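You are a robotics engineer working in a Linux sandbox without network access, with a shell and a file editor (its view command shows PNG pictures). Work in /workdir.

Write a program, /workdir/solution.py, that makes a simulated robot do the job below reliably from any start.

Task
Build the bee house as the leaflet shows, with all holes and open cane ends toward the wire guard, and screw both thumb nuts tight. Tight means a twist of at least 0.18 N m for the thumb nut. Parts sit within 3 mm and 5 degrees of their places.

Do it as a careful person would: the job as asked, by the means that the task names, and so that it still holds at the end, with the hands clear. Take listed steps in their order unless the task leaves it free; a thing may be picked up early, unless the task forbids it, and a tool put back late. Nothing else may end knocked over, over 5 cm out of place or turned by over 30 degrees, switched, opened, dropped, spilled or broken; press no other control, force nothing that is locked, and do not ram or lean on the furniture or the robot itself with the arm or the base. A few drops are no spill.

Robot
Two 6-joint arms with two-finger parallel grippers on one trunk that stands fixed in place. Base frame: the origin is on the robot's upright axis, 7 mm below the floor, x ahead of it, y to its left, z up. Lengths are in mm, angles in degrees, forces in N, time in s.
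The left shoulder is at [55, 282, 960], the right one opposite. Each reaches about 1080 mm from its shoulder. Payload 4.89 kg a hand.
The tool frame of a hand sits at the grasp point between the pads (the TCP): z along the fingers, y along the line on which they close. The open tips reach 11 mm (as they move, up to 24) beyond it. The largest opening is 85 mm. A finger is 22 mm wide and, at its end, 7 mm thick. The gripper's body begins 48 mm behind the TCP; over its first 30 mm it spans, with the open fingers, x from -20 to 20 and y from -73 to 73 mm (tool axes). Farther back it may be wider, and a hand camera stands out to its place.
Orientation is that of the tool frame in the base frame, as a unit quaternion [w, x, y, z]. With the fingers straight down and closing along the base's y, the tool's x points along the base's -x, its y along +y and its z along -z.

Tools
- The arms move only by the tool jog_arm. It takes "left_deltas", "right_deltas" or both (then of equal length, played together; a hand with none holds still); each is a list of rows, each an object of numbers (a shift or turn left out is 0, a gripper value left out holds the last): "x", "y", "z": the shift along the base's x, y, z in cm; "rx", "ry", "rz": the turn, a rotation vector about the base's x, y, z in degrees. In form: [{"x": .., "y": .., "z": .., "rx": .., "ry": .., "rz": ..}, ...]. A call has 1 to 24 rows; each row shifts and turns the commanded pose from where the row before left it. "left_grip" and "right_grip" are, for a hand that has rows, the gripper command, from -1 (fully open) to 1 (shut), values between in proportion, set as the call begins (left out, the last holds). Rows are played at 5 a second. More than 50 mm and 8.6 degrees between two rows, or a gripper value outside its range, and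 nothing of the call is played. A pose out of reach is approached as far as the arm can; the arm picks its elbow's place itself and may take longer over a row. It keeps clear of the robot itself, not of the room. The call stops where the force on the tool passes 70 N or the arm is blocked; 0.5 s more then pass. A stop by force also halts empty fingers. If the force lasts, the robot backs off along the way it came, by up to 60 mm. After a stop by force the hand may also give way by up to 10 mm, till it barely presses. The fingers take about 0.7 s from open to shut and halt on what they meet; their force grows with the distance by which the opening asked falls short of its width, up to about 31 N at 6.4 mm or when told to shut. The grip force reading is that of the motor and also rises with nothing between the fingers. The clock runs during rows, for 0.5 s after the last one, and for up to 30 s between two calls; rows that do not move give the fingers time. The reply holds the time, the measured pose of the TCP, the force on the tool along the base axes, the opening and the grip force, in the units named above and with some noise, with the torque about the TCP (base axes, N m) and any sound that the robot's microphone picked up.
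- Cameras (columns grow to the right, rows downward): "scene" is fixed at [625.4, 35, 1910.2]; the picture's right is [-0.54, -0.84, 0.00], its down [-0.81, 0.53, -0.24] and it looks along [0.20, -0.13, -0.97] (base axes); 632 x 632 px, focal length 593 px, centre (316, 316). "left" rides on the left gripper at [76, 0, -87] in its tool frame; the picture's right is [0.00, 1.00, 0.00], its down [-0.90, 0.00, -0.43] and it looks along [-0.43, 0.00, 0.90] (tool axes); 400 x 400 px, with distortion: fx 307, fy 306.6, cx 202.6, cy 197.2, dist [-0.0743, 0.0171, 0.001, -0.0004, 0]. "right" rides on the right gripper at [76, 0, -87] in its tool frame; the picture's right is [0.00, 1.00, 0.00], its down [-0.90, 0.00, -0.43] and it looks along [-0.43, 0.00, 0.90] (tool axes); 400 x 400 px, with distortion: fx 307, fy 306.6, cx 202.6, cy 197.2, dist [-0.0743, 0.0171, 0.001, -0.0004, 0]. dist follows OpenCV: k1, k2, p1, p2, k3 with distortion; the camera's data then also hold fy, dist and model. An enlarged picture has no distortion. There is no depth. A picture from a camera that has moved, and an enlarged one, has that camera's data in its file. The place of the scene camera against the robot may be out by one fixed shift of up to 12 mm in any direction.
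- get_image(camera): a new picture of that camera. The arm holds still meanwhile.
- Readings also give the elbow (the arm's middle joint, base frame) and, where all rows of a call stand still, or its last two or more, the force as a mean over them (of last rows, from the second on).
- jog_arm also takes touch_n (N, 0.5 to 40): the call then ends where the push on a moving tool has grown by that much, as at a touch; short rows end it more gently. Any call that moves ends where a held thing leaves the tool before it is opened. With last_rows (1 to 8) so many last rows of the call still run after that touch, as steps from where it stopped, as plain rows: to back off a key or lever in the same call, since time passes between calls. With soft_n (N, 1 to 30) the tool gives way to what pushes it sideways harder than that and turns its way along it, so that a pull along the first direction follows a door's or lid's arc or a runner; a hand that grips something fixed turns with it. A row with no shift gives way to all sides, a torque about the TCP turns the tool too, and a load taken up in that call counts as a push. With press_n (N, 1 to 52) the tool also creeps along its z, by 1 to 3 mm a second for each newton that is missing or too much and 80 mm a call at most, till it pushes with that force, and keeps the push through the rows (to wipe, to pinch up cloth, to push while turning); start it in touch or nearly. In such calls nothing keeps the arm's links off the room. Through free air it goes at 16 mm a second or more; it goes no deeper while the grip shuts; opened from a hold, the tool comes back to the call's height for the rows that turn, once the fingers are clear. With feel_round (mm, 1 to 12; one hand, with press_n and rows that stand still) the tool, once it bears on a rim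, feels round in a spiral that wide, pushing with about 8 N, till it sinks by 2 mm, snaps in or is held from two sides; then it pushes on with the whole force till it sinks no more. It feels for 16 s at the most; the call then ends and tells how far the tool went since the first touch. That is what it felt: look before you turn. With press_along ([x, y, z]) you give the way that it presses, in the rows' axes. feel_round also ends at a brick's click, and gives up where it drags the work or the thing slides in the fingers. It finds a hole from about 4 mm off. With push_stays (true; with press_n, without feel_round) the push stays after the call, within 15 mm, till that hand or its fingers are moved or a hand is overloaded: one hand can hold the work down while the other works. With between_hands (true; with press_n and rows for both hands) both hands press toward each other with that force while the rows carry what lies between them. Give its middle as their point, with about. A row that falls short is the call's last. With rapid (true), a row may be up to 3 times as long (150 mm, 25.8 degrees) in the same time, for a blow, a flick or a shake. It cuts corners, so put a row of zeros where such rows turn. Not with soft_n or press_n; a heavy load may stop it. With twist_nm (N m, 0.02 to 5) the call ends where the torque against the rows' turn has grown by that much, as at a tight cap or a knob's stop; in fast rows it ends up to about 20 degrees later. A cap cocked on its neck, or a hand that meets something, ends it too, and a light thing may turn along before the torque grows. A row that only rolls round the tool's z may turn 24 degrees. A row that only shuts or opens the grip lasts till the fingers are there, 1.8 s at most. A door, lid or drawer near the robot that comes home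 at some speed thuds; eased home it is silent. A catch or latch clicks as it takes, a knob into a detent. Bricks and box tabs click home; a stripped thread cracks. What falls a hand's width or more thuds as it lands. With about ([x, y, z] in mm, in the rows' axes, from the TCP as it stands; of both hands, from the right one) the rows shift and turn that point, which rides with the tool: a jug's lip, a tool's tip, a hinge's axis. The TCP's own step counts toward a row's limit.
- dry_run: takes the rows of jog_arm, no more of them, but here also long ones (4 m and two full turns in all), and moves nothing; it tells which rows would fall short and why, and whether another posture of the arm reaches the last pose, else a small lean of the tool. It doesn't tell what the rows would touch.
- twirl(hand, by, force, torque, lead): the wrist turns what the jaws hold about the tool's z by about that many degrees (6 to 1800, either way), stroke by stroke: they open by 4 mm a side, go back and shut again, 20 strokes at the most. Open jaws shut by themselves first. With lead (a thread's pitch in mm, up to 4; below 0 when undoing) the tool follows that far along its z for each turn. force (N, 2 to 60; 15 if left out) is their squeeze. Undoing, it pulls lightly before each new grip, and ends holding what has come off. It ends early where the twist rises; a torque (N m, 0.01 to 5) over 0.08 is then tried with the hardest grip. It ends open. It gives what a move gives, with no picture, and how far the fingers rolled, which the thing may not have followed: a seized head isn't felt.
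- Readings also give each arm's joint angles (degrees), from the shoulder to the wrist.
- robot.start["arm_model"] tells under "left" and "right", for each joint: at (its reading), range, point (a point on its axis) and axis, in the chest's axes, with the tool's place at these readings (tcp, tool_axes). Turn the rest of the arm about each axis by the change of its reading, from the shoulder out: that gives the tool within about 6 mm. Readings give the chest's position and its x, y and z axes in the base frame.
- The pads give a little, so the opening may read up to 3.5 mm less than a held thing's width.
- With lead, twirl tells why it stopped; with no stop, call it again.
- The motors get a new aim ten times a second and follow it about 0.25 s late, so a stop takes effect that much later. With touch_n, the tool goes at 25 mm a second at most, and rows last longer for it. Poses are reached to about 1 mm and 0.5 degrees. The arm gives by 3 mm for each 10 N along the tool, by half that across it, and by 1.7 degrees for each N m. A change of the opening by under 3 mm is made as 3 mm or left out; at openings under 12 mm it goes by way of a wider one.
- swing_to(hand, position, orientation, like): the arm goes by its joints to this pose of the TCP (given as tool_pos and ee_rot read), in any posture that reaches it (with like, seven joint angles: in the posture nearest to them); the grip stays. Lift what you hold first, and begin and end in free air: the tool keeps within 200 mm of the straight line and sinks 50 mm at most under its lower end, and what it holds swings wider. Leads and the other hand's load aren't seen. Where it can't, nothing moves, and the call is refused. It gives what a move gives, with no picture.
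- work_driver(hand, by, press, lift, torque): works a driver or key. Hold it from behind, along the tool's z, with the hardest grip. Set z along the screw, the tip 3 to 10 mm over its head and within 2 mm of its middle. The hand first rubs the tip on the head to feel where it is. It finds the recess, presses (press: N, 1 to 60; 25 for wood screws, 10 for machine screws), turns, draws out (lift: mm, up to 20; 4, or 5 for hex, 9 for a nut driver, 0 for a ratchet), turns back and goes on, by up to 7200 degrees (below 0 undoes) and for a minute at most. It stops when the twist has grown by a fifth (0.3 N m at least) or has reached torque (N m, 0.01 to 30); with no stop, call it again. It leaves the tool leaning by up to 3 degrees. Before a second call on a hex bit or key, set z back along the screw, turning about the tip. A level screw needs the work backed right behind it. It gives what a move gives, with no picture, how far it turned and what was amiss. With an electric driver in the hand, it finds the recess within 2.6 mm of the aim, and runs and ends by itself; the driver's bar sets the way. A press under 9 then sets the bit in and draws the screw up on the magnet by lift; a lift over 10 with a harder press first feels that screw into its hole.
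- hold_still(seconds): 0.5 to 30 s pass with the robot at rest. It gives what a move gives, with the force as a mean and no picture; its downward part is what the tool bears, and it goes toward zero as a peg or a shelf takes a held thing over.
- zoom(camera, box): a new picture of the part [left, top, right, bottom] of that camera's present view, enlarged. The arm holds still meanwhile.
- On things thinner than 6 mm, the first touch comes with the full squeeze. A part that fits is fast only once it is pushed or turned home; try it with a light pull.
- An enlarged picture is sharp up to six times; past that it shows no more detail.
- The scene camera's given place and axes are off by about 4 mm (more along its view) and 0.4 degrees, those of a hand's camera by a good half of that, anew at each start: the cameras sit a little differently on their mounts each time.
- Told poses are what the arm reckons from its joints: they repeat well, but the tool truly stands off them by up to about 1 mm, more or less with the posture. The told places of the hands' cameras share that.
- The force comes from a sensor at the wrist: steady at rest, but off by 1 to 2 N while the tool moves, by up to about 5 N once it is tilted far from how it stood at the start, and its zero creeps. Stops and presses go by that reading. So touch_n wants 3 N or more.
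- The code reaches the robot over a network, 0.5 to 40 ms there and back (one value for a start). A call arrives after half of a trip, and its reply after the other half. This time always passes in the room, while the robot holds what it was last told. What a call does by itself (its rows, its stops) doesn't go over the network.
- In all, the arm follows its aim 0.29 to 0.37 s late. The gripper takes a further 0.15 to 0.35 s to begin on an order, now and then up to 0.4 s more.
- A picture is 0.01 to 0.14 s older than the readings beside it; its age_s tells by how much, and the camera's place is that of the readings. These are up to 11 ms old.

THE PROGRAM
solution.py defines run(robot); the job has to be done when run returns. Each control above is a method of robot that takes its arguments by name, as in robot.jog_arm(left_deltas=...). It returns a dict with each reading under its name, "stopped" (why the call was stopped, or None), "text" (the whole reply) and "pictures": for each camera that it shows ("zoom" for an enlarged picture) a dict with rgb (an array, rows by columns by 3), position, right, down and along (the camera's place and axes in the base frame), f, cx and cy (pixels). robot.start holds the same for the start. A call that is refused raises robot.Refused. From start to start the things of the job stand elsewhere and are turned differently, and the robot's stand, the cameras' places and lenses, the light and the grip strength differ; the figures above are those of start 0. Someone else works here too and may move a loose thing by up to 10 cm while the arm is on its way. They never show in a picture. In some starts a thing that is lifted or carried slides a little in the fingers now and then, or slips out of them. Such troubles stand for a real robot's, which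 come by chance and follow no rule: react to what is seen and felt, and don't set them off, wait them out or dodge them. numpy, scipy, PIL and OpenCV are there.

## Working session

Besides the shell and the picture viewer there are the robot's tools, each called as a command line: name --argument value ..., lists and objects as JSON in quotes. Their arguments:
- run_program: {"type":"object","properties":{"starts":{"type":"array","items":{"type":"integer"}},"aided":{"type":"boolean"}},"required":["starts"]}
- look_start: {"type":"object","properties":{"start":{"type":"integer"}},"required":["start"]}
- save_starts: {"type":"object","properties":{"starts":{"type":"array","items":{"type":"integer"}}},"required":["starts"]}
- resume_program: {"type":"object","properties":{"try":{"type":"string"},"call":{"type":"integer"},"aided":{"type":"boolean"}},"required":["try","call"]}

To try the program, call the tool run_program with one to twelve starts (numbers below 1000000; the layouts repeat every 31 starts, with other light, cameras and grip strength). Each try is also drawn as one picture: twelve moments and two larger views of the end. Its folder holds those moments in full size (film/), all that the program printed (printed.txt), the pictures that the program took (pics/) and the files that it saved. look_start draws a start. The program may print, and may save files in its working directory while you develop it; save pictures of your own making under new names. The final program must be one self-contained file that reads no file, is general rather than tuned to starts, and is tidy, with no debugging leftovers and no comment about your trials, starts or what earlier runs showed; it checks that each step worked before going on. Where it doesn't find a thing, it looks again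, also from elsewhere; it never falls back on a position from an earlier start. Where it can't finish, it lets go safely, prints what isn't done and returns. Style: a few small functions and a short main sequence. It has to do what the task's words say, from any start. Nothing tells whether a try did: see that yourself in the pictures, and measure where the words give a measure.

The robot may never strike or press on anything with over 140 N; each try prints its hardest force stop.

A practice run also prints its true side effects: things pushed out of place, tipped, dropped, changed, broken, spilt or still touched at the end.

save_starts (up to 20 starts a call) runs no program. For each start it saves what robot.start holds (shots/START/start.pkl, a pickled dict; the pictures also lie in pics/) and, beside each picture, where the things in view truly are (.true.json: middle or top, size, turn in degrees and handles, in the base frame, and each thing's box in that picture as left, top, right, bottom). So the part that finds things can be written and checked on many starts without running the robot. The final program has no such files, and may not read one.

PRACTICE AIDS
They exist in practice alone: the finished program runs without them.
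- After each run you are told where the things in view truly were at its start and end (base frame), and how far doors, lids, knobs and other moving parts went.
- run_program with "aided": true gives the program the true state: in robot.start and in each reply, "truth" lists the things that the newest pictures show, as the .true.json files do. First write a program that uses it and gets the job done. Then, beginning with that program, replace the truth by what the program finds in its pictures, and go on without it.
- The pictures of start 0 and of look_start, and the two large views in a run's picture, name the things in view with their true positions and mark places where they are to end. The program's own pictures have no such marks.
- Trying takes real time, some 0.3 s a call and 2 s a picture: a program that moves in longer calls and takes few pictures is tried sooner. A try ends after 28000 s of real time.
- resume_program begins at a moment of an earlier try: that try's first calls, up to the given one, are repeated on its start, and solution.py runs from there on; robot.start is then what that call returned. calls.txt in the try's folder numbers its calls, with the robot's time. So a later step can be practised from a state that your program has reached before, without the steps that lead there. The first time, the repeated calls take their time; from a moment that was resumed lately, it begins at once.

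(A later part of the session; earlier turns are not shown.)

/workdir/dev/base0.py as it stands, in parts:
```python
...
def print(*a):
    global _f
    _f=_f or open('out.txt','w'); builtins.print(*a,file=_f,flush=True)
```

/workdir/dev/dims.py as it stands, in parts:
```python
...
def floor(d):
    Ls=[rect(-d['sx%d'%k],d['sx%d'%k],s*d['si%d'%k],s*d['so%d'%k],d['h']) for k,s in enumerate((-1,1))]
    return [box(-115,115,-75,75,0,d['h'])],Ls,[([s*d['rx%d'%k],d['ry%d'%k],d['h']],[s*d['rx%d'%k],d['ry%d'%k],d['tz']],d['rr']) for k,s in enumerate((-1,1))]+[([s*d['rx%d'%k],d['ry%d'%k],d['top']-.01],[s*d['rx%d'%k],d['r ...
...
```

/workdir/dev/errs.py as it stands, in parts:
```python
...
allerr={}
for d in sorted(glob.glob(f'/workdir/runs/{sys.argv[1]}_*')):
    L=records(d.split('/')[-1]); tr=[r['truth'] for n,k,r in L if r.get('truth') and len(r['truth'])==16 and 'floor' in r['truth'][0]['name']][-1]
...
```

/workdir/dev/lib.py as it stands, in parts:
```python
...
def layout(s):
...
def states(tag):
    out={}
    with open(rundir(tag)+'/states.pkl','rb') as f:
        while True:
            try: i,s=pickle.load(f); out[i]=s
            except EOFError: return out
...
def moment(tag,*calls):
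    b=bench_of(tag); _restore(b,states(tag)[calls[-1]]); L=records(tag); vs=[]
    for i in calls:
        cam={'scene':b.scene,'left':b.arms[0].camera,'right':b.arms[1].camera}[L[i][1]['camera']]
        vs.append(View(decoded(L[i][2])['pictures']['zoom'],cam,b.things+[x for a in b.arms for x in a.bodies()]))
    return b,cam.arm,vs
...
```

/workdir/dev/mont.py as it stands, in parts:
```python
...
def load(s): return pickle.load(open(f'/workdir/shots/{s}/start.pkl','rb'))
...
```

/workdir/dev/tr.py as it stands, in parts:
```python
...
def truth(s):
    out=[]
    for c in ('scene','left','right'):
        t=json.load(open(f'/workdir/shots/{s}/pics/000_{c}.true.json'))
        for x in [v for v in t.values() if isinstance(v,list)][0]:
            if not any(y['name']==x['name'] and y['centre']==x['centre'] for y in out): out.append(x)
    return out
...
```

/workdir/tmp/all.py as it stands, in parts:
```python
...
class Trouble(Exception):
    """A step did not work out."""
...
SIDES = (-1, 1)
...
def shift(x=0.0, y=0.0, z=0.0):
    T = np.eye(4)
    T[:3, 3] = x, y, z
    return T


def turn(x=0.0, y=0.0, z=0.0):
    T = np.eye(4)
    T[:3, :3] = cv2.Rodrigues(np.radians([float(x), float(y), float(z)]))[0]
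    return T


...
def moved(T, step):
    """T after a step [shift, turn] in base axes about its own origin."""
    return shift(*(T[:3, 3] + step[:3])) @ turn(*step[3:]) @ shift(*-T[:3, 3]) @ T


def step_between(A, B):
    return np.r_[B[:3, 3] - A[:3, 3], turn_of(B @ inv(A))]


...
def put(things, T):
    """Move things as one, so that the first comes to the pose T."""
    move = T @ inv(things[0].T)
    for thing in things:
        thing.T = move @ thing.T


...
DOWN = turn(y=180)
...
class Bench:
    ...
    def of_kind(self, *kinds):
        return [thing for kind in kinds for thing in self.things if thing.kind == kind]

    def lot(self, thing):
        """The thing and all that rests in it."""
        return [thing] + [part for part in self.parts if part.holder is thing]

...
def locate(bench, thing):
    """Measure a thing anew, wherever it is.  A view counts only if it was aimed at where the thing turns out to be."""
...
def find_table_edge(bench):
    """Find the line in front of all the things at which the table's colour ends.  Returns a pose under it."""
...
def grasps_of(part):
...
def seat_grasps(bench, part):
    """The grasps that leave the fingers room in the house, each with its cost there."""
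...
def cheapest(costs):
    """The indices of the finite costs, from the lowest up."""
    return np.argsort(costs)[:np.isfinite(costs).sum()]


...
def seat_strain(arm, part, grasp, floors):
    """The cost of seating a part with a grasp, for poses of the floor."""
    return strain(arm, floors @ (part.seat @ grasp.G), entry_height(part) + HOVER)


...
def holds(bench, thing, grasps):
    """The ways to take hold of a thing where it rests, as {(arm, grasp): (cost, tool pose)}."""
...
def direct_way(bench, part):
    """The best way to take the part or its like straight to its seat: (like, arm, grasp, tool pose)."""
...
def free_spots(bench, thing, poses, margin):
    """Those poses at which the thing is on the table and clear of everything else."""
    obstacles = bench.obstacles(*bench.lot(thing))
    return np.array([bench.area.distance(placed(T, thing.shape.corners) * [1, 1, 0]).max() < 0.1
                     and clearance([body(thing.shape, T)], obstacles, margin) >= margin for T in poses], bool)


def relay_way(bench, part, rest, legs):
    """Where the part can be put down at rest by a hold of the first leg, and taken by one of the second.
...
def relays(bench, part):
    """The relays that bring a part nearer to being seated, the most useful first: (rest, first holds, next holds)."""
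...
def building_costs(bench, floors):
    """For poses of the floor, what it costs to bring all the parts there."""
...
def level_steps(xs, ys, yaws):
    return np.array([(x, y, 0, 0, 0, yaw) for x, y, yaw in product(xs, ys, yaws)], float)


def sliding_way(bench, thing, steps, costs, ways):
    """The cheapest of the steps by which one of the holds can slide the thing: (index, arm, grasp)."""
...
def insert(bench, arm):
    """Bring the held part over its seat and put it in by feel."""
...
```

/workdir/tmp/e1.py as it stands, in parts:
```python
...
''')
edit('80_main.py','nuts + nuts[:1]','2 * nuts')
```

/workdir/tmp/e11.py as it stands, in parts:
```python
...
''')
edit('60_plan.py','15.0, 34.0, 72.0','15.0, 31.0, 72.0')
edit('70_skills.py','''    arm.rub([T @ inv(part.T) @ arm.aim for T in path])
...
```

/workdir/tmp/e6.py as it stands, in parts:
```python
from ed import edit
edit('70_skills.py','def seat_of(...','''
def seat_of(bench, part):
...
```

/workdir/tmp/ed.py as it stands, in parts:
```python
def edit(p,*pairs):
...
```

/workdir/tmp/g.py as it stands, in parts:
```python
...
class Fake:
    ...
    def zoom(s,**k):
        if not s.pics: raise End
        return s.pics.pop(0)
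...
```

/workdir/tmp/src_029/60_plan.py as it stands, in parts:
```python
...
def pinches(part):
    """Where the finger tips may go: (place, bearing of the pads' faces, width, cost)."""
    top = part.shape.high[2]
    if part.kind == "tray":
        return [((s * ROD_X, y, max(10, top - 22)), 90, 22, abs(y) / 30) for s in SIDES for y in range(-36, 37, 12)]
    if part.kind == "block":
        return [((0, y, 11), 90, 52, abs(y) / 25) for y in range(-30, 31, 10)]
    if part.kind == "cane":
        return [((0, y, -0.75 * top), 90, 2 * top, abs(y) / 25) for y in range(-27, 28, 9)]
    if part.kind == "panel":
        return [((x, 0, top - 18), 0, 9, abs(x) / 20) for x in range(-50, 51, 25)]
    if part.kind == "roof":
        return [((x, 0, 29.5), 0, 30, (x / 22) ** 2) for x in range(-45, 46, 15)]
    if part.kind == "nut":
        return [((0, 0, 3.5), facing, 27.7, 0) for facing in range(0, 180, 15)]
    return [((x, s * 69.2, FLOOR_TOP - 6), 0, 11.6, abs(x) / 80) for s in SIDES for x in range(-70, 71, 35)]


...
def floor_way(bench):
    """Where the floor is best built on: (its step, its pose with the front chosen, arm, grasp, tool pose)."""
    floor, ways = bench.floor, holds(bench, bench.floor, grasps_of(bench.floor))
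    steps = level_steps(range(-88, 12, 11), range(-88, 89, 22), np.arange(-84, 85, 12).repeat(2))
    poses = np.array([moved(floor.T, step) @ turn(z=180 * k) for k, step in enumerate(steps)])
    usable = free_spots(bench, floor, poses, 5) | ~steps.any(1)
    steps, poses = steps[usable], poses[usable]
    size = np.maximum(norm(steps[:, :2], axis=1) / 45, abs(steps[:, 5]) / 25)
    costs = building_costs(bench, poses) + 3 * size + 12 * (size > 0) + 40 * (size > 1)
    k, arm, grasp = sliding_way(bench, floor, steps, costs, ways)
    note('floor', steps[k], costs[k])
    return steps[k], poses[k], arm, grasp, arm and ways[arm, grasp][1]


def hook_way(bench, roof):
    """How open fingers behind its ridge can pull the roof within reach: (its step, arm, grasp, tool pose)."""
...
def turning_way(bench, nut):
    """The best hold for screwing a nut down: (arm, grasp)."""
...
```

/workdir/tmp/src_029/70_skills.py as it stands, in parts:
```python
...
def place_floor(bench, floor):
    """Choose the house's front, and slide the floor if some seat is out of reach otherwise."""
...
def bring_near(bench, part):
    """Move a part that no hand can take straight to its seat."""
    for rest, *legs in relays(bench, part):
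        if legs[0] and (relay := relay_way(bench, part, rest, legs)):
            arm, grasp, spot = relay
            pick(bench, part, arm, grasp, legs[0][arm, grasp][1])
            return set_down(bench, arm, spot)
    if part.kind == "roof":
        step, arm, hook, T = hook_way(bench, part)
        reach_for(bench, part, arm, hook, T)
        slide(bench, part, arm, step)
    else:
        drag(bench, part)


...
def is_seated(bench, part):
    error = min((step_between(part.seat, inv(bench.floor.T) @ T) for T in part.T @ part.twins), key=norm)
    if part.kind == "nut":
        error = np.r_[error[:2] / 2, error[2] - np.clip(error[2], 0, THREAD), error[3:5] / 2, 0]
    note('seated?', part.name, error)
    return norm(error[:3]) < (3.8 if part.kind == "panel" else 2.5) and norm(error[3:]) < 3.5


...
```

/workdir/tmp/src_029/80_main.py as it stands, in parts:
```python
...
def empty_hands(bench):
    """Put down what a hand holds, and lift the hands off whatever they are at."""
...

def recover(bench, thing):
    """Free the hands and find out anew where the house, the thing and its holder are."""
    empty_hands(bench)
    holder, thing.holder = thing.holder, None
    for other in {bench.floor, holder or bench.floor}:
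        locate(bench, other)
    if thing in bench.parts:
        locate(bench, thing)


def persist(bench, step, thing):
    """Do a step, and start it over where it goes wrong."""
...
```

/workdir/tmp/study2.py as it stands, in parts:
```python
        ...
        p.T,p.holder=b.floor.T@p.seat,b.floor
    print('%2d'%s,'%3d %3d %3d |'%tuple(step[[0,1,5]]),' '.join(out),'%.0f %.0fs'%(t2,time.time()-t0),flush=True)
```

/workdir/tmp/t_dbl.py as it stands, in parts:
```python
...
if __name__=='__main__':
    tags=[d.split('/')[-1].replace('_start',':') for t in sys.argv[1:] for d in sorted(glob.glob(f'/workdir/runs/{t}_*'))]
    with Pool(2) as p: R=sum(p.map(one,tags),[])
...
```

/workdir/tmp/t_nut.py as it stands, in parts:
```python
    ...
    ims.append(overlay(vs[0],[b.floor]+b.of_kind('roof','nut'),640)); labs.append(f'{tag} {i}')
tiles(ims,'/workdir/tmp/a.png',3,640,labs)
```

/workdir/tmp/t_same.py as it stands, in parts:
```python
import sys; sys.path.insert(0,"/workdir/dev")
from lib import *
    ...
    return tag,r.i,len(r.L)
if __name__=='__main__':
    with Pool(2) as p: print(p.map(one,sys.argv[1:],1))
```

```bash
cd /workdir && grep -n -E "\] floor|inspect floor" runs/026_start202/out.txt | cut -c1-150; cat > tmp/c.py <<'E'
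import sys; sys.path.insert(0,"/workdir/dev"); from lib import *
b,arm,vs=moment('026:202',367)
p=b.of_kind('panel')[1]
print(vec(b.floor.T),vec(p.T),b.table)
F=b.floor.T
for d in [(0,0,0),(1,0,0),(0,-1,0),(0,0,-1),(2,-2,-1),(4,-4,-2),(8,-8,-3)]:
    put(b.house,moved(F,np.r_[d[0],d[1],0,0,0,d[2]]))
    c={(a.name,*step_between(DOWN,g.G)[[0,4,5]].round()):round(float(cost+g.cost+seat_strain(a,p,g,b.floor.T)),1) for a in b.arms for g,cost in seat_grasps(b,p).items()}
    ok={k:v for k,v in c.items() if v<99}
    print(d,len(ok),sum(k[0]=='left' for k in ok),bool(direct_way(b,p)),[bool(legs[0] and relay_way(b,p,rest,legs)) for rest,*legs in relays(b,p)])
E
python tmp/c.py
```

```text
30:[46 127s] inspect floor right 0.84 [ 921.32 -173.88    0.      0.      0.     78.2 ] True
51:[62 171s] floor [-44.   0.   0.   0.   0.  24.] 53.624463367751154
57:[73 216s] inspect floor right 0.81 [ 877.41 -174.24   -0.49   -0.02    0.    -78.36] True
[ 877.41 -172.99  735.72   -0.08   -0.3   -78.52] [996.66 325.06 741.8    0.    -0.   -35.39] 735.7985582078735
direct back panel left 9.6 [-60.02   0.   116.95   0.   -48.     0.  ]
relay back panel ['left', 'left'] 10.7 [830.  240.  735.8   0.    0.   -3. ]
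(0, 0, 0) 2 2 True [True]
direct back panel left 9.8 [-60.02   0.   116.95   0.   -48.     0.  ]
relay back panel ['left', 'left'] 11.0 [830.  240.  735.8   0.    0.   -3. ]
(1, 0, 0) 2 2 True [True]
direct back panel left 9.7 [-60.02   0.   116.95   0.   -48.     0.  ]
relay back panel ['left', 'left'] 10.8 [830.  240.  735.8   0.    0.   -3. ]
(0, -1, 0) 2 2 True [True]
(0, 0, -1) 0 0 False [False]
(2, -2, -1) 0 0 False [False]
(4, -4, -2) 0 0 False [False]
(8, -8, -3) 0 0 False [False]
```

```bash
cd /workdir && cat > dev/fp.py <<'E'
# fp.py cols size TAG=a:b ... montage from pics/ of a final-build run
import sys,glob,cv2,numpy as np,os
cols,size=int(sys.argv[1]),int(sys.argv[2]); ims=[]
for a in sys.argv[3:]:
    tag,r=a.split('='); d='/workdir/runs/'+tag.replace(':','_start')
    F={int(os.path.basename(f).split('_')[0]):f for f in glob.glob(d+'/pics/*zoom.png')}
    I=[i for i in sorted(F) if int(r.split(':')[0])<=i<=int(r.split(':')[1])] if ':' in r else [int(x) for x in r.split(',')]
    for i in I:
        im=cv2.resize(cv2.imread(F[i]),(size,size),interpolation=cv2.INTER_AREA); cv2.putText(im,f'{tag[4:]}@{i}',(3,16),0,.55,(0,0,255),2); ims.append(im)
while len(ims)%cols: ims.append(0*ims[0])
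cv2.imwrite('/workdir/tmp/a.png',np.vstack([np.hstack(ims[k:k+cols]) for k in range(0,len(ims),cols)]))
E
python dev/fp.py 6 250 029:233=345:420; sed -n 375,400p runs/029_start233/calls.txt | tr '\n' ';'
```

```text
375 869.2 s jog_arm;376 872.2 s jog_arm;377 872.3 s zoom;378 872.4 s zoom;379 878.8 s jog_arm;380 881.0 s jog_arm;381 886.5 s jog_arm;382 887.5 s jog_arm;383 887.5 s zoom;384 889.6 s jog_arm;385 891.7 s jog_arm;386 892.9 s jog_arm;387 896.0 s jog_arm;388 901.5 s jog_arm;389 903.7 s jog_arm;390 903.8 s zoom;391 909.5 s jog_arm;392 910.3 s jog_arm;393 910.4 s zoom;394 915.9 s jog_arm;395 916.7 s jog_arm;396 917.3 s zoom;397 919.6 s jog_arm;398 924.8 s jog_arm;399 926.6 s jog_arm;400 928.2 s jog_arm;
```

View /workdir/tmp/a.png

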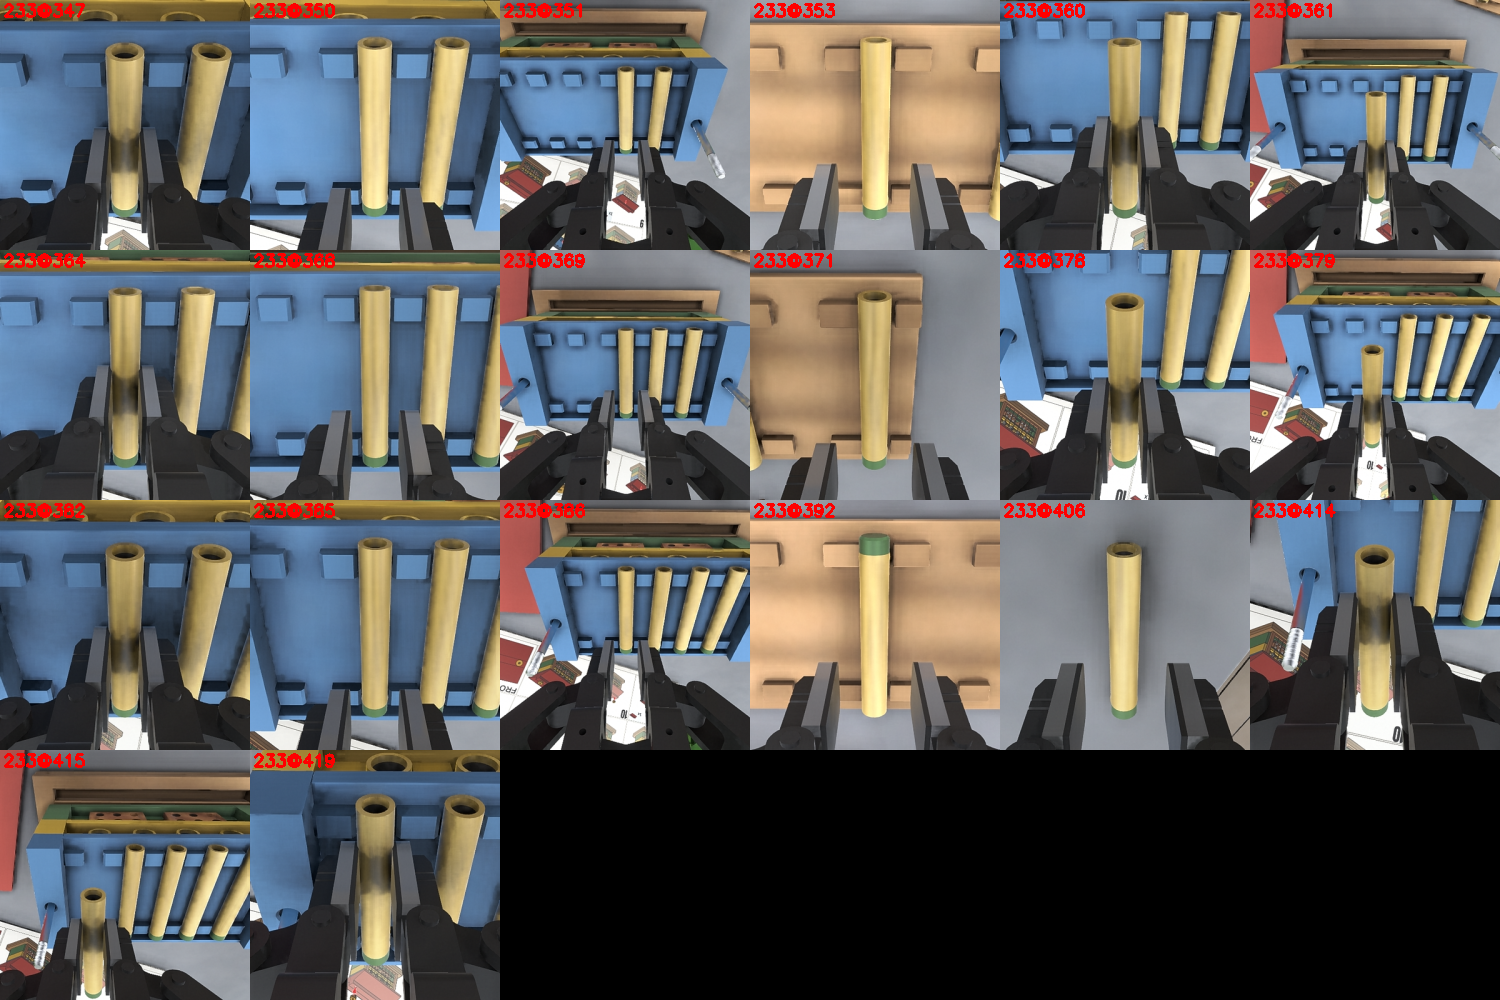

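```bash
cd /workdir && cat > tmp/c.py <<'E'
import sys; sys.path.insert(0,"/workdir/dev"); from lib import *
b,arm,vs=moment('026:202',62)
S=states('026:202'); k=min(i for i in S if i>62); restore(b,S[k]); 
for a in b.arms: a.T=a.aim=a.home
floor=b.floor; t=time.time()
steps = level_steps(range(-88, 12, 11), range(-88, 89, 22), np.arange(-84, 85, 12).repeat(2))
poses = np.array([moved(floor.T, step) @ turn(z=180 * k) for k, step in enumerate(steps)])
side=np.arange(len(steps))%2
usable = free_spots(b, floor, poses, 5) | ~steps.any(1)
steps, poses,side = steps[usable], poses[usable],side[usable]; print(len(steps),time.time()-t)
size = np.maximum(norm(steps[:, :2], axis=1) / 45, abs(steps[:, 5]) / 25)
pen=3 * size + 12 * (size > 0) + 40 * (size > 1)
c0 = building_costs(b, poses); print(time.time()-t)
c1=np.max([building_costs(b,shift(5)@poses@turn(z=2.5*s)) for s in SIDES],0)
for c in (c0,c1):
    for k in cheapest(c+pen)[:8]: print(steps[k][[0,1,5]],side[k],c0[k].round(1),c1[k].round(1),pen[k].round(1))
    print(sliding_way(b,floor,steps,c+pen,holds(b,floor,grasps_of(floor)))[0],cheapest(c+pen)[:8])
E
python tmp/c.py
```

```text
594 0.9750344753265381
15.268032312393188
[-44.   0.  24.] 0 38.7 inf 14.9
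[0. 0. 0.] 0 54.7 55.9 0.0
[-33.  22.  24.] 0 39.9 inf 14.9
[-44.   0.  12.] 0 43.0 45.4 14.9
[-44.   0.   0.] 0 43.1 48.2 14.9
[-33.  22.   0.] 0 44.6 50.2 14.6
[-33.  22.  12.] 0 45.3 inf 14.6
[-33.   0.  12.] 0 45.9 inf 14.2
124 [124 466 238 122 120 234 236 206]
[0. 0. 0.] 0 54.7 55.9 0.0
[-44.   0.  12.] 0 43.0 45.4 14.9
[-44.   0.   0.] 0 43.1 48.2 14.9
[-44.   0. -12.] 0 48.3 48.9 14.9
[-33.   0. -12.] 0 49.4 49.7 14.2
[-22.   0. -12.] 0 50.0 50.5 13.5
[-44.   0. -24.] 0 48.7 49.1 14.9
[-33.   0.   0.] 0 48.2 50.1 14.2
466 [466 122 120 118 202 290 116 204]
```

```bash
cd /workdir/tmp && cat > c.py <<'E'
from ed import edit
edit('60_plan.py',
'''    costs = building_costs(bench, poses) + 3 * size + 12 * (size > 0) + 40 * (size > 1)
''','''    crept = np.array([shift(5, y) @ poses @ turn(z=yaw) for y, yaw in product((-4, 4), (-2.5, 2.5))])
    costs = building_costs(bench, crept).max(0) + 3 * size + 12 * (size > 0) + 40 * (size > 1)
''',
'''    """Where the floor is best built on: (its step, its pose with the front chosen, arm, grasp, tool pose)."""
''','''    """Where the floor is best built on, even if it creeps a little meanwhile.

    Returns (its step, its pose with the front chosen, arm, grasp, tool pose)."""
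''')
edit('70_skills.py',
'''    for rest, *legs in relays(bench, part):
''','''    if all(seat_strain(arm, part, g, bench.floor.T) == np.inf for arm in bench.arms for g in seat_grasps(bench, part)):
        raise Trouble(f"the place of the {part.name} is out of reach")
    for rest, *legs in relays(bench, part):
''',
'''    if part.kind == "panel":
        bench.edge = find_table_edge(bench)
''','''    if part.holder or part.kind == "panel" and abs(part.T[2, 1]) < 0.2:  # its holder would come along, or it would fall
        raise Trouble(f"the {part.name} is out of reach")
    if part.kind == "panel":
        bench.edge = find_table_edge(bench)
''')
edit('80_main.py','def recover(...','''def recover(bench, thing):
    """Free the hands and find out anew where the house, the thing and its holder are."""
    empty_hands(bench)
    site, holder, thing.holder = bench.floor.middle, thing.holder, None
    for other in {bench.floor, holder or bench.floor}:
        locate(bench, other)
    if thing in bench.parts:
        locate(bench, thing)
    if thing is bench.parts[0] and norm(bench.floor.middle - site) > 10 and not is_seated(bench, thing):
        place_floor(bench, bench.floor)
''')
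E
python c.py; cd ..; cat > tmp/study4.py <<'E'
import sys; sys.path.insert(0,'/workdir/dev')
import lib
from lib import *
from multiprocessing import Pool
lib.note=lambda *a:None
def plan(b):
    out=[]
    for p in b.parts:
        tag=''
        for _ in range(5):
            w=direct_way(b,p)
            if w or p.T[2,3]<1: break
            r=None
            for rest,*legs in relays(b,p):
                if legs[0] and (r:=relay_way(b,p,rest,legs)): break
            if r: p.T,p.holder=r[2],None; tag+=r[0].name[0]+'>'
            elif p.kind=='roof':
                try: st,a,g,T=hook_way(b,p); p.T=moved(p.T,st); tag+='h%d>'%(norm(st))
                except Trouble: break
            else: break
        if w:
            like,arm,g,T=w; like.T,like.holder=p.T,p.holder
            if tag: out.append(p.name.split()[0][:5]+':'+tag+arm.name[0].upper())
        else: out.append(p.name+':'+tag+('XXX' if p.T[2,3]>1 else '?'))
        p.T,p.holder=b.floor.T@p.seat,b.floor
    for n in b.of_kind('nut'):
        try: turning_way(b,n)
        except Trouble: out.append('turnXXX')
    return ' '.join(out)
def one(a):
    s,table=a
    b=layout(s); t0=time.time(); rnd=np.random.default_rng([s,table])
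    for t in b.things:
        if t.T[2,3]>1: t.T=shift(z=table-b.table)@t.T
    b.table=table
    try: step,F,arm,g,T=floor_way(b)
    except Trouble as e: return print(s,table,e,'XXX')
    keep=[(t.T,t.holder) for t in b.things]; res=[]
    for side in SIDES:
        for t,(T,h) in zip(b.things,keep): t.T,t.holder=T,h
        for t in b.things:
            if t.T[2,3]>1 and not t.holder: put(b.lot(t),moved(t.T,np.r_[rnd.normal(0,1,2),0,0,0,rnd.normal(0,.4)]))
        b.floor.T=moved(F,np.r_[rnd.uniform(0,3),rnd.uniform(-3,3),0,0,0,1.5*side])
        res.append(plan(b))
    print('%2d %d'%(s,table),'%3d %3d %3d |'%tuple(step[[0,1,5]]),' | '.join(dict.fromkeys(res)),'%.0fs'%(time.time()-t0),flush=True)
if __name__=='__main__':
    with Pool(2) as p: p.map(one,eval(sys.argv[1]),1)
E
python - <<'E'
import sys; sys.path.insert(0,"/workdir/dev"); from tr import truth; import os
z=[x['centre'][2]-88.8 for s in os.listdir('/workdir/shots') for x in truth(s) if x['name']=='bee house floor']; print(min(z),max(z))
E
nohup python tmp/study4.py "[(s,t) for t in (732,749) for s in range(31)]" > tmp/study4.txt 2>&1 &
sleep 560; cat tmp/study4.txt
```

```text
730.2 749.2
 0 732 -11 -22  24 | yello:l>R thin:l>R 50s
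 1 732 -22  22 -24 | yello:l>R thin:r>R 51s
 3 732   0   0   0 |  50s
 2 732   0   0   0 | back:l>R | thick:r>R thin:l>R back:l>R 51s
 5 732 -22   0  24 | yello:l>R thin:l>R 47s
 4 732   0   0   0 | back:l>R roof:h80>R 55s
 7 732 -44   0  12 | thin:l>R 53s
 6 732   0  44  24 | yello:l>R thumb nut:? 66s
 8 732   0   0   0 | roof:h45>r>L 50s
 9 732 -33   0   0 | thick:r>R thin:l>R roof:h94>R 47s
10 732   0   0   0 | thick:r>R thin:l>R roof:h29>r>L | drill:r>R thick:r>R thin:l>R roof:h35>r>L 52s
11 732   0   0   0 | yello:l>R thin:l>R 52s
12 732   0   0   0 |  47s
13 732 -33   0 -12 | back:l>R 54s
15 732   0   0   0 | drill:r>L drill:r>L roof:h69>R | drill:r>L drill:r>L roof:h74>R 48s
14 732   0   0   0 | thumb nut:? thumb nut:? 65s
16 732   0   0   0 | wire:l>R back:l>R 61s
17 732 -33   0  12 | drill:r>L thumb:r>L 56s
19 732   0   0   0 | back:l>R thumb nut:? 58s
18 732   0   0   0 | back:l>R thumb nut:XXX 81s
```

```bash
cd /workdir && cat > dev/flayers.py <<'E'
# flayers.py RUN [starts] : the house as seen before each wide part is fetched, from pics/ alone
import sys,glob,cv2,numpy as np,os,json
rows=[]; size=250
for d in sorted(glob.glob(f'/workdir/runs/{sys.argv[1]}_*')):
    if len(sys.argv)>2 and d.split('start')[-1] not in sys.argv[2:]: continue
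    F={int(os.path.basename(f).split('_')[0]):f for f in glob.glob(d+'/pics/*zoom.png')}; I=sorted(F)
    def colour(i):
        h,s,v=cv2.split(cv2.cvtColor(cv2.resize(cv2.imread(F[i]),(100,100))[25:75,25:75],cv2.COLOR_BGR2HSV)); h=h*2.
        return [((s>a)&((h-h0)%360<h1-h0)).mean() for h0,h1,a in((75,165,50),(40,66,125),(190,230,85),(-14,14,85))]
    C={i:colour(i) for i in I}; pairs=[i for i in I if i-1 in F]; ims=[]; last=0
    for k in range(3):
        # the last pair of views of layer k before the next wide part shows on its own
        seen=[i for i in pairs if i>last and C[i][k]>0.12]; need=(2,4,5)[k]*2+1
        nxt=next((i for i in I if len(seen)>=need and i>seen[need-1] and i not in pairs and i+1 not in pairs and C[i][k+1]>0.25 and C[i][k]<0.05),None)
        i=max([p for p in pairs if nxt and p<nxt],default=I[-1]); last=i
        j=I[min(I.index(i)+1,len(I)-1)]
        im=cv2.resize(cv2.imread(F[j]),(size,size),interpolation=cv2.INTER_AREA); cv2.putText(im,f'{d[-3:]}@{j}',(3,16),0,.55,(0,0,255),2); ims.append(im)
    rows.append(np.hstack(ims))
if len(rows)%2: rows.append(0*rows[0])
cv2.imwrite('/workdir/tmp/a.png',np.vstack([np.hstack(rows[k:k+2]) for k in range(0,len(rows),2)]))
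E
python dev/flayers.py 029
```

```text
(no output)
```

View /workdir/tmp/a.png

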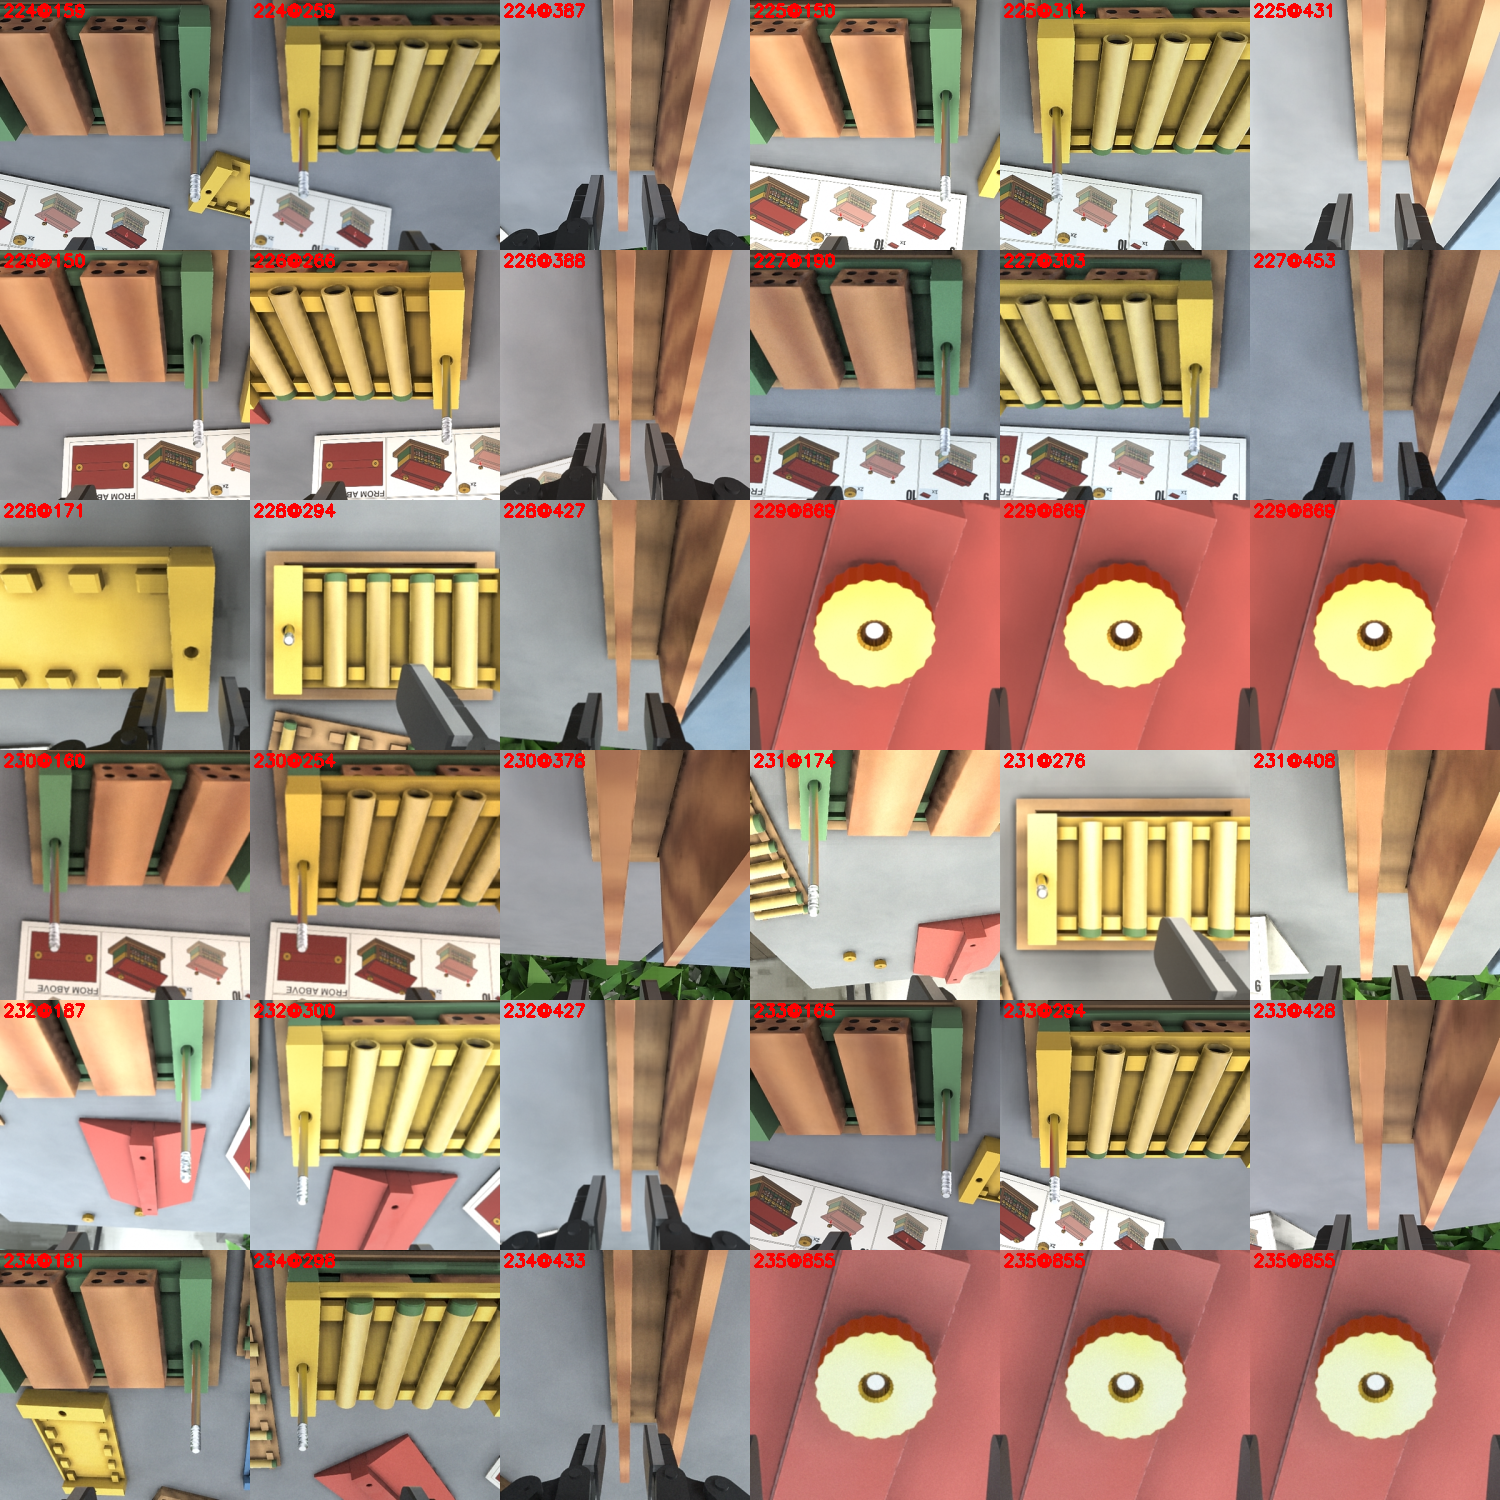

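```bash
cd /workdir && cat > dev/flayers.py <<'E'
# flayers.py RUN [starts] : each finished layer and the side view, from pics/ alone
import sys,glob,cv2,numpy as np,os,json
rows=[]; size=245
for d in sorted(glob.glob(f'/workdir/runs/{sys.argv[1]}_*')):
    if len(sys.argv)>2 and d.split('start')[-1] not in sys.argv[2:]: continue
    F={int(os.path.basename(f).split('_')[0]):f for f in glob.glob(d+'/pics/*zoom.png')}; I=sorted(F)
    Z=[int(l.split()[0]) for l in open(d+'/calls.txt') if 'zoom' in l]; assert len(Z)==len(I)
    P=[np.array(json.load(open(F[i][:-3]+'json'))['position']) for i in I]
    S=[k for k in range(2,len(Z)) if Z[k]-Z[k-1]==1 and Z[k-1]-Z[k-2]==3 and abs(P[k]-P[k-2]-[0,0,45]).max()<4]
    if len(S)!=11: print(d,len(S),[I[k] for k in S])
    def wide(k): return k+2<len(Z) and Z[k+2]-Z[k+1]<=4   # a look at the house, then straight on to a part
    ends=[k for k in S if wide(k)]; g=S[1] if len(S)==11 or not ends else ends[0]; y=S[-6]
    b=S[-1]; side=next((k for k in range(b+3,len(Z)-1) if abs(P[k-1]-P[k+1]).max()<1),b)
    ims=[]
    for k in (g+1,y+1,b,side):
        im=cv2.resize(cv2.imread(F[I[k]]),(size,size),interpolation=cv2.INTER_AREA); cv2.putText(im,f'{d[-3:]}@{I[k]}',(3,16),0,.55,(0,0,255),2); ims.append(im)
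    rows.append(np.hstack(ims))
if len(rows)%2: rows.append(0*rows[0])
cv2.imwrite('/workdir/tmp/a.png',np.vstack([np.hstack(rows[k:k+2]) for k in range(0,len(rows),2)]))
E
python dev/flayers.py 029; tail -n +21 tmp/study4.txt
```

```text
20 732   0   0   0 | wire:l>R back:l>R 70s
21 732   0   0   0 | thin:l>R thumb nut:? 73s
22 732   0   0   0 | back:l>R 51s
23 732 -33   0 -12 | wire:l>R back:l>R 65s
```

View /workdir/tmp/a.png

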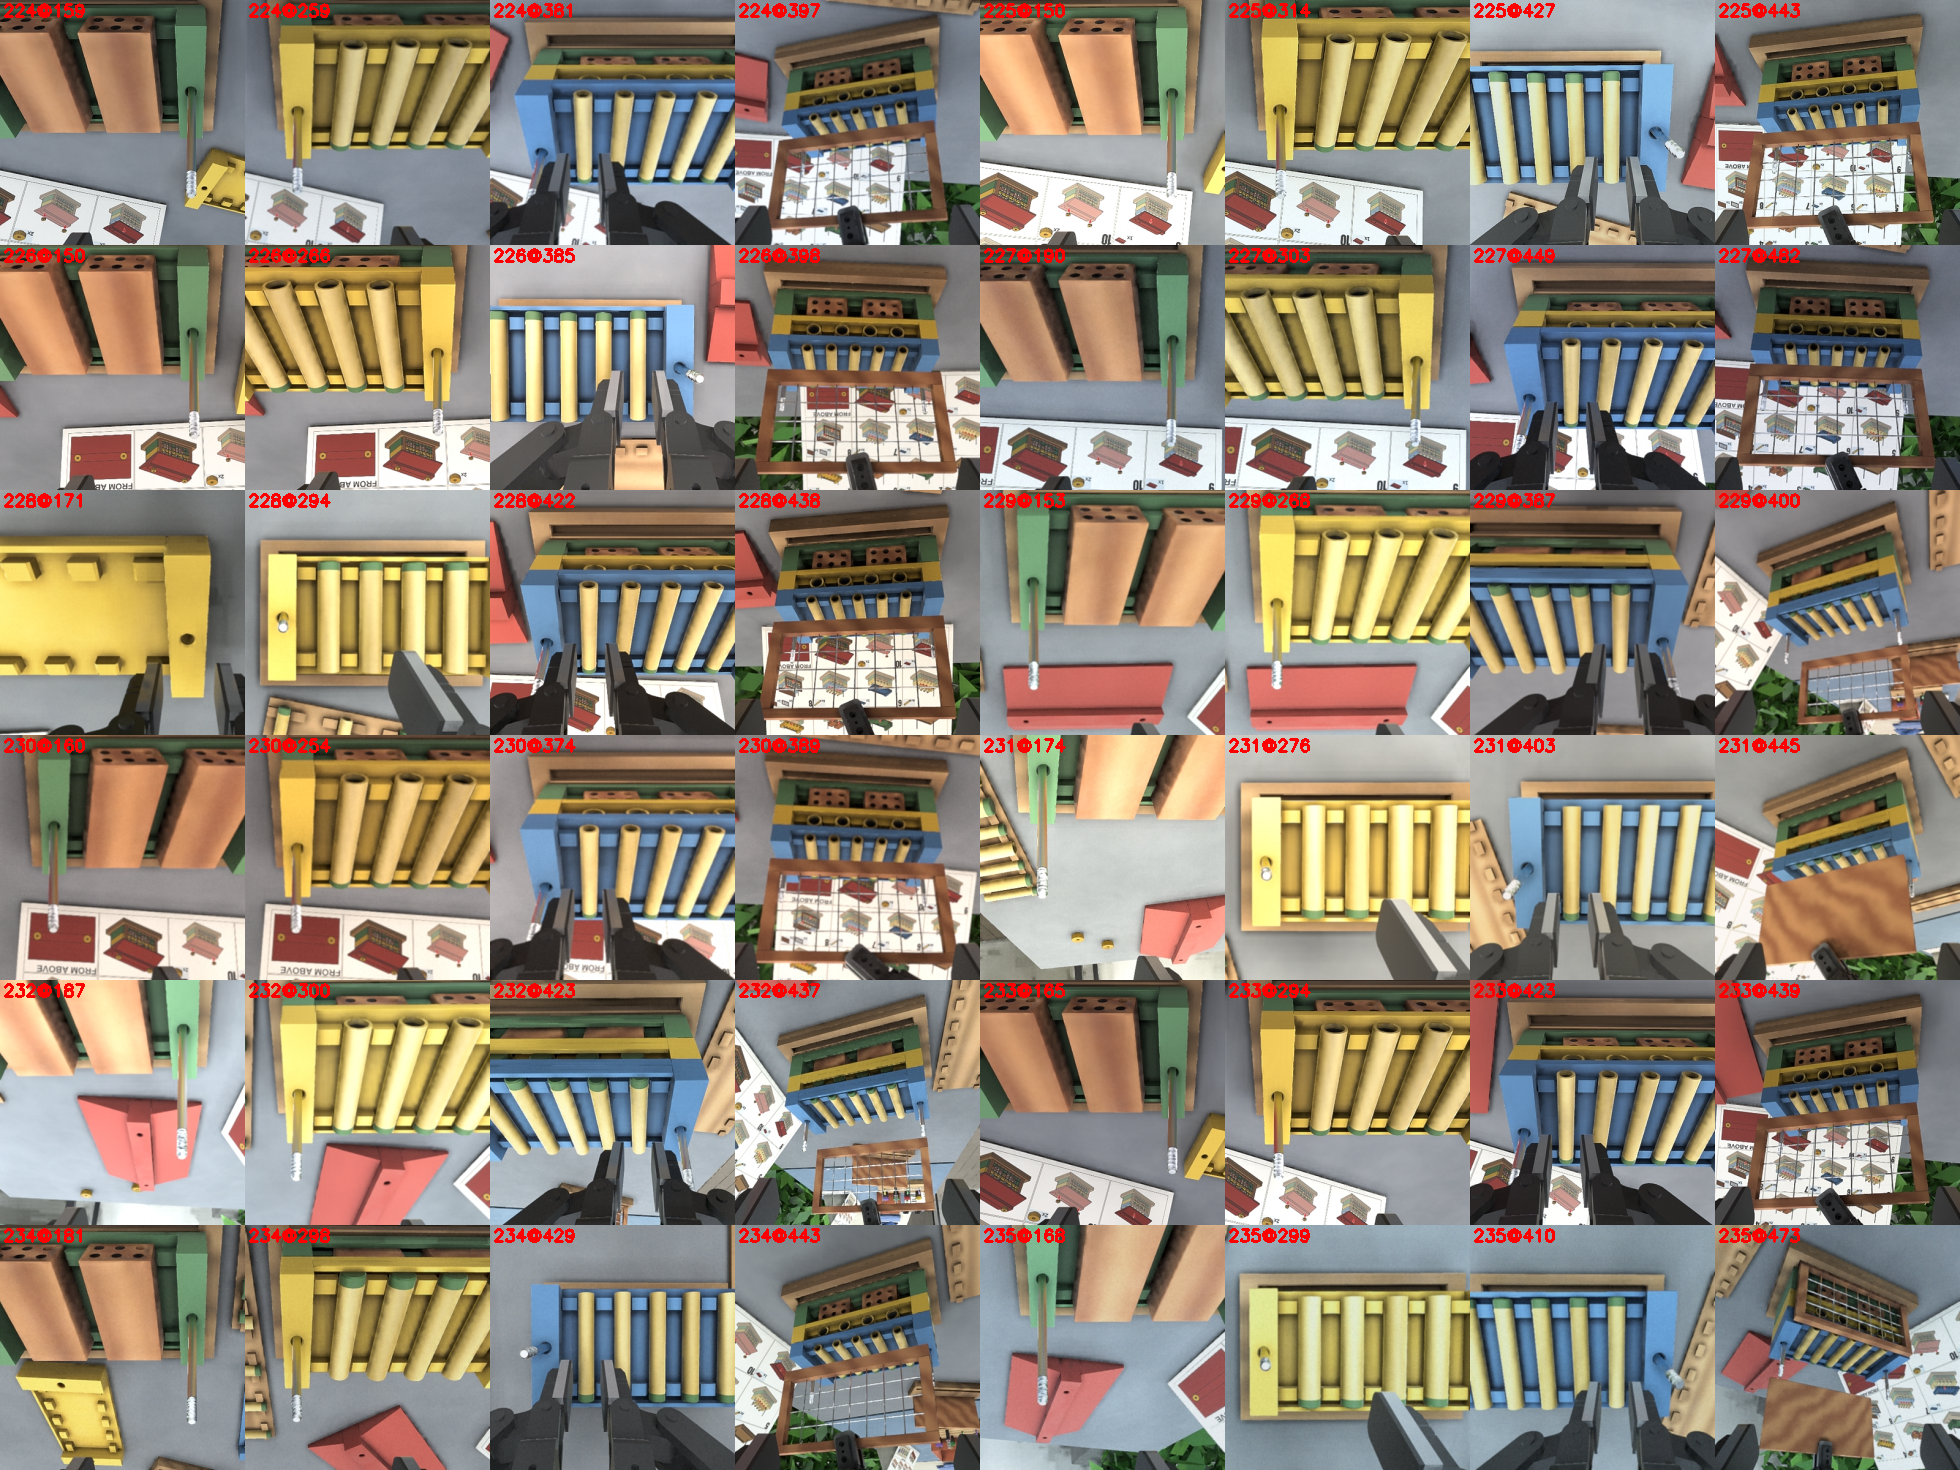

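```bash
cd /workdir && python dev/fp.py 6 260 029:225=150:245; tail -n +25 tmp/study4.txt
```

```text
24 732   0   0   0 | back:l>R 61s
```

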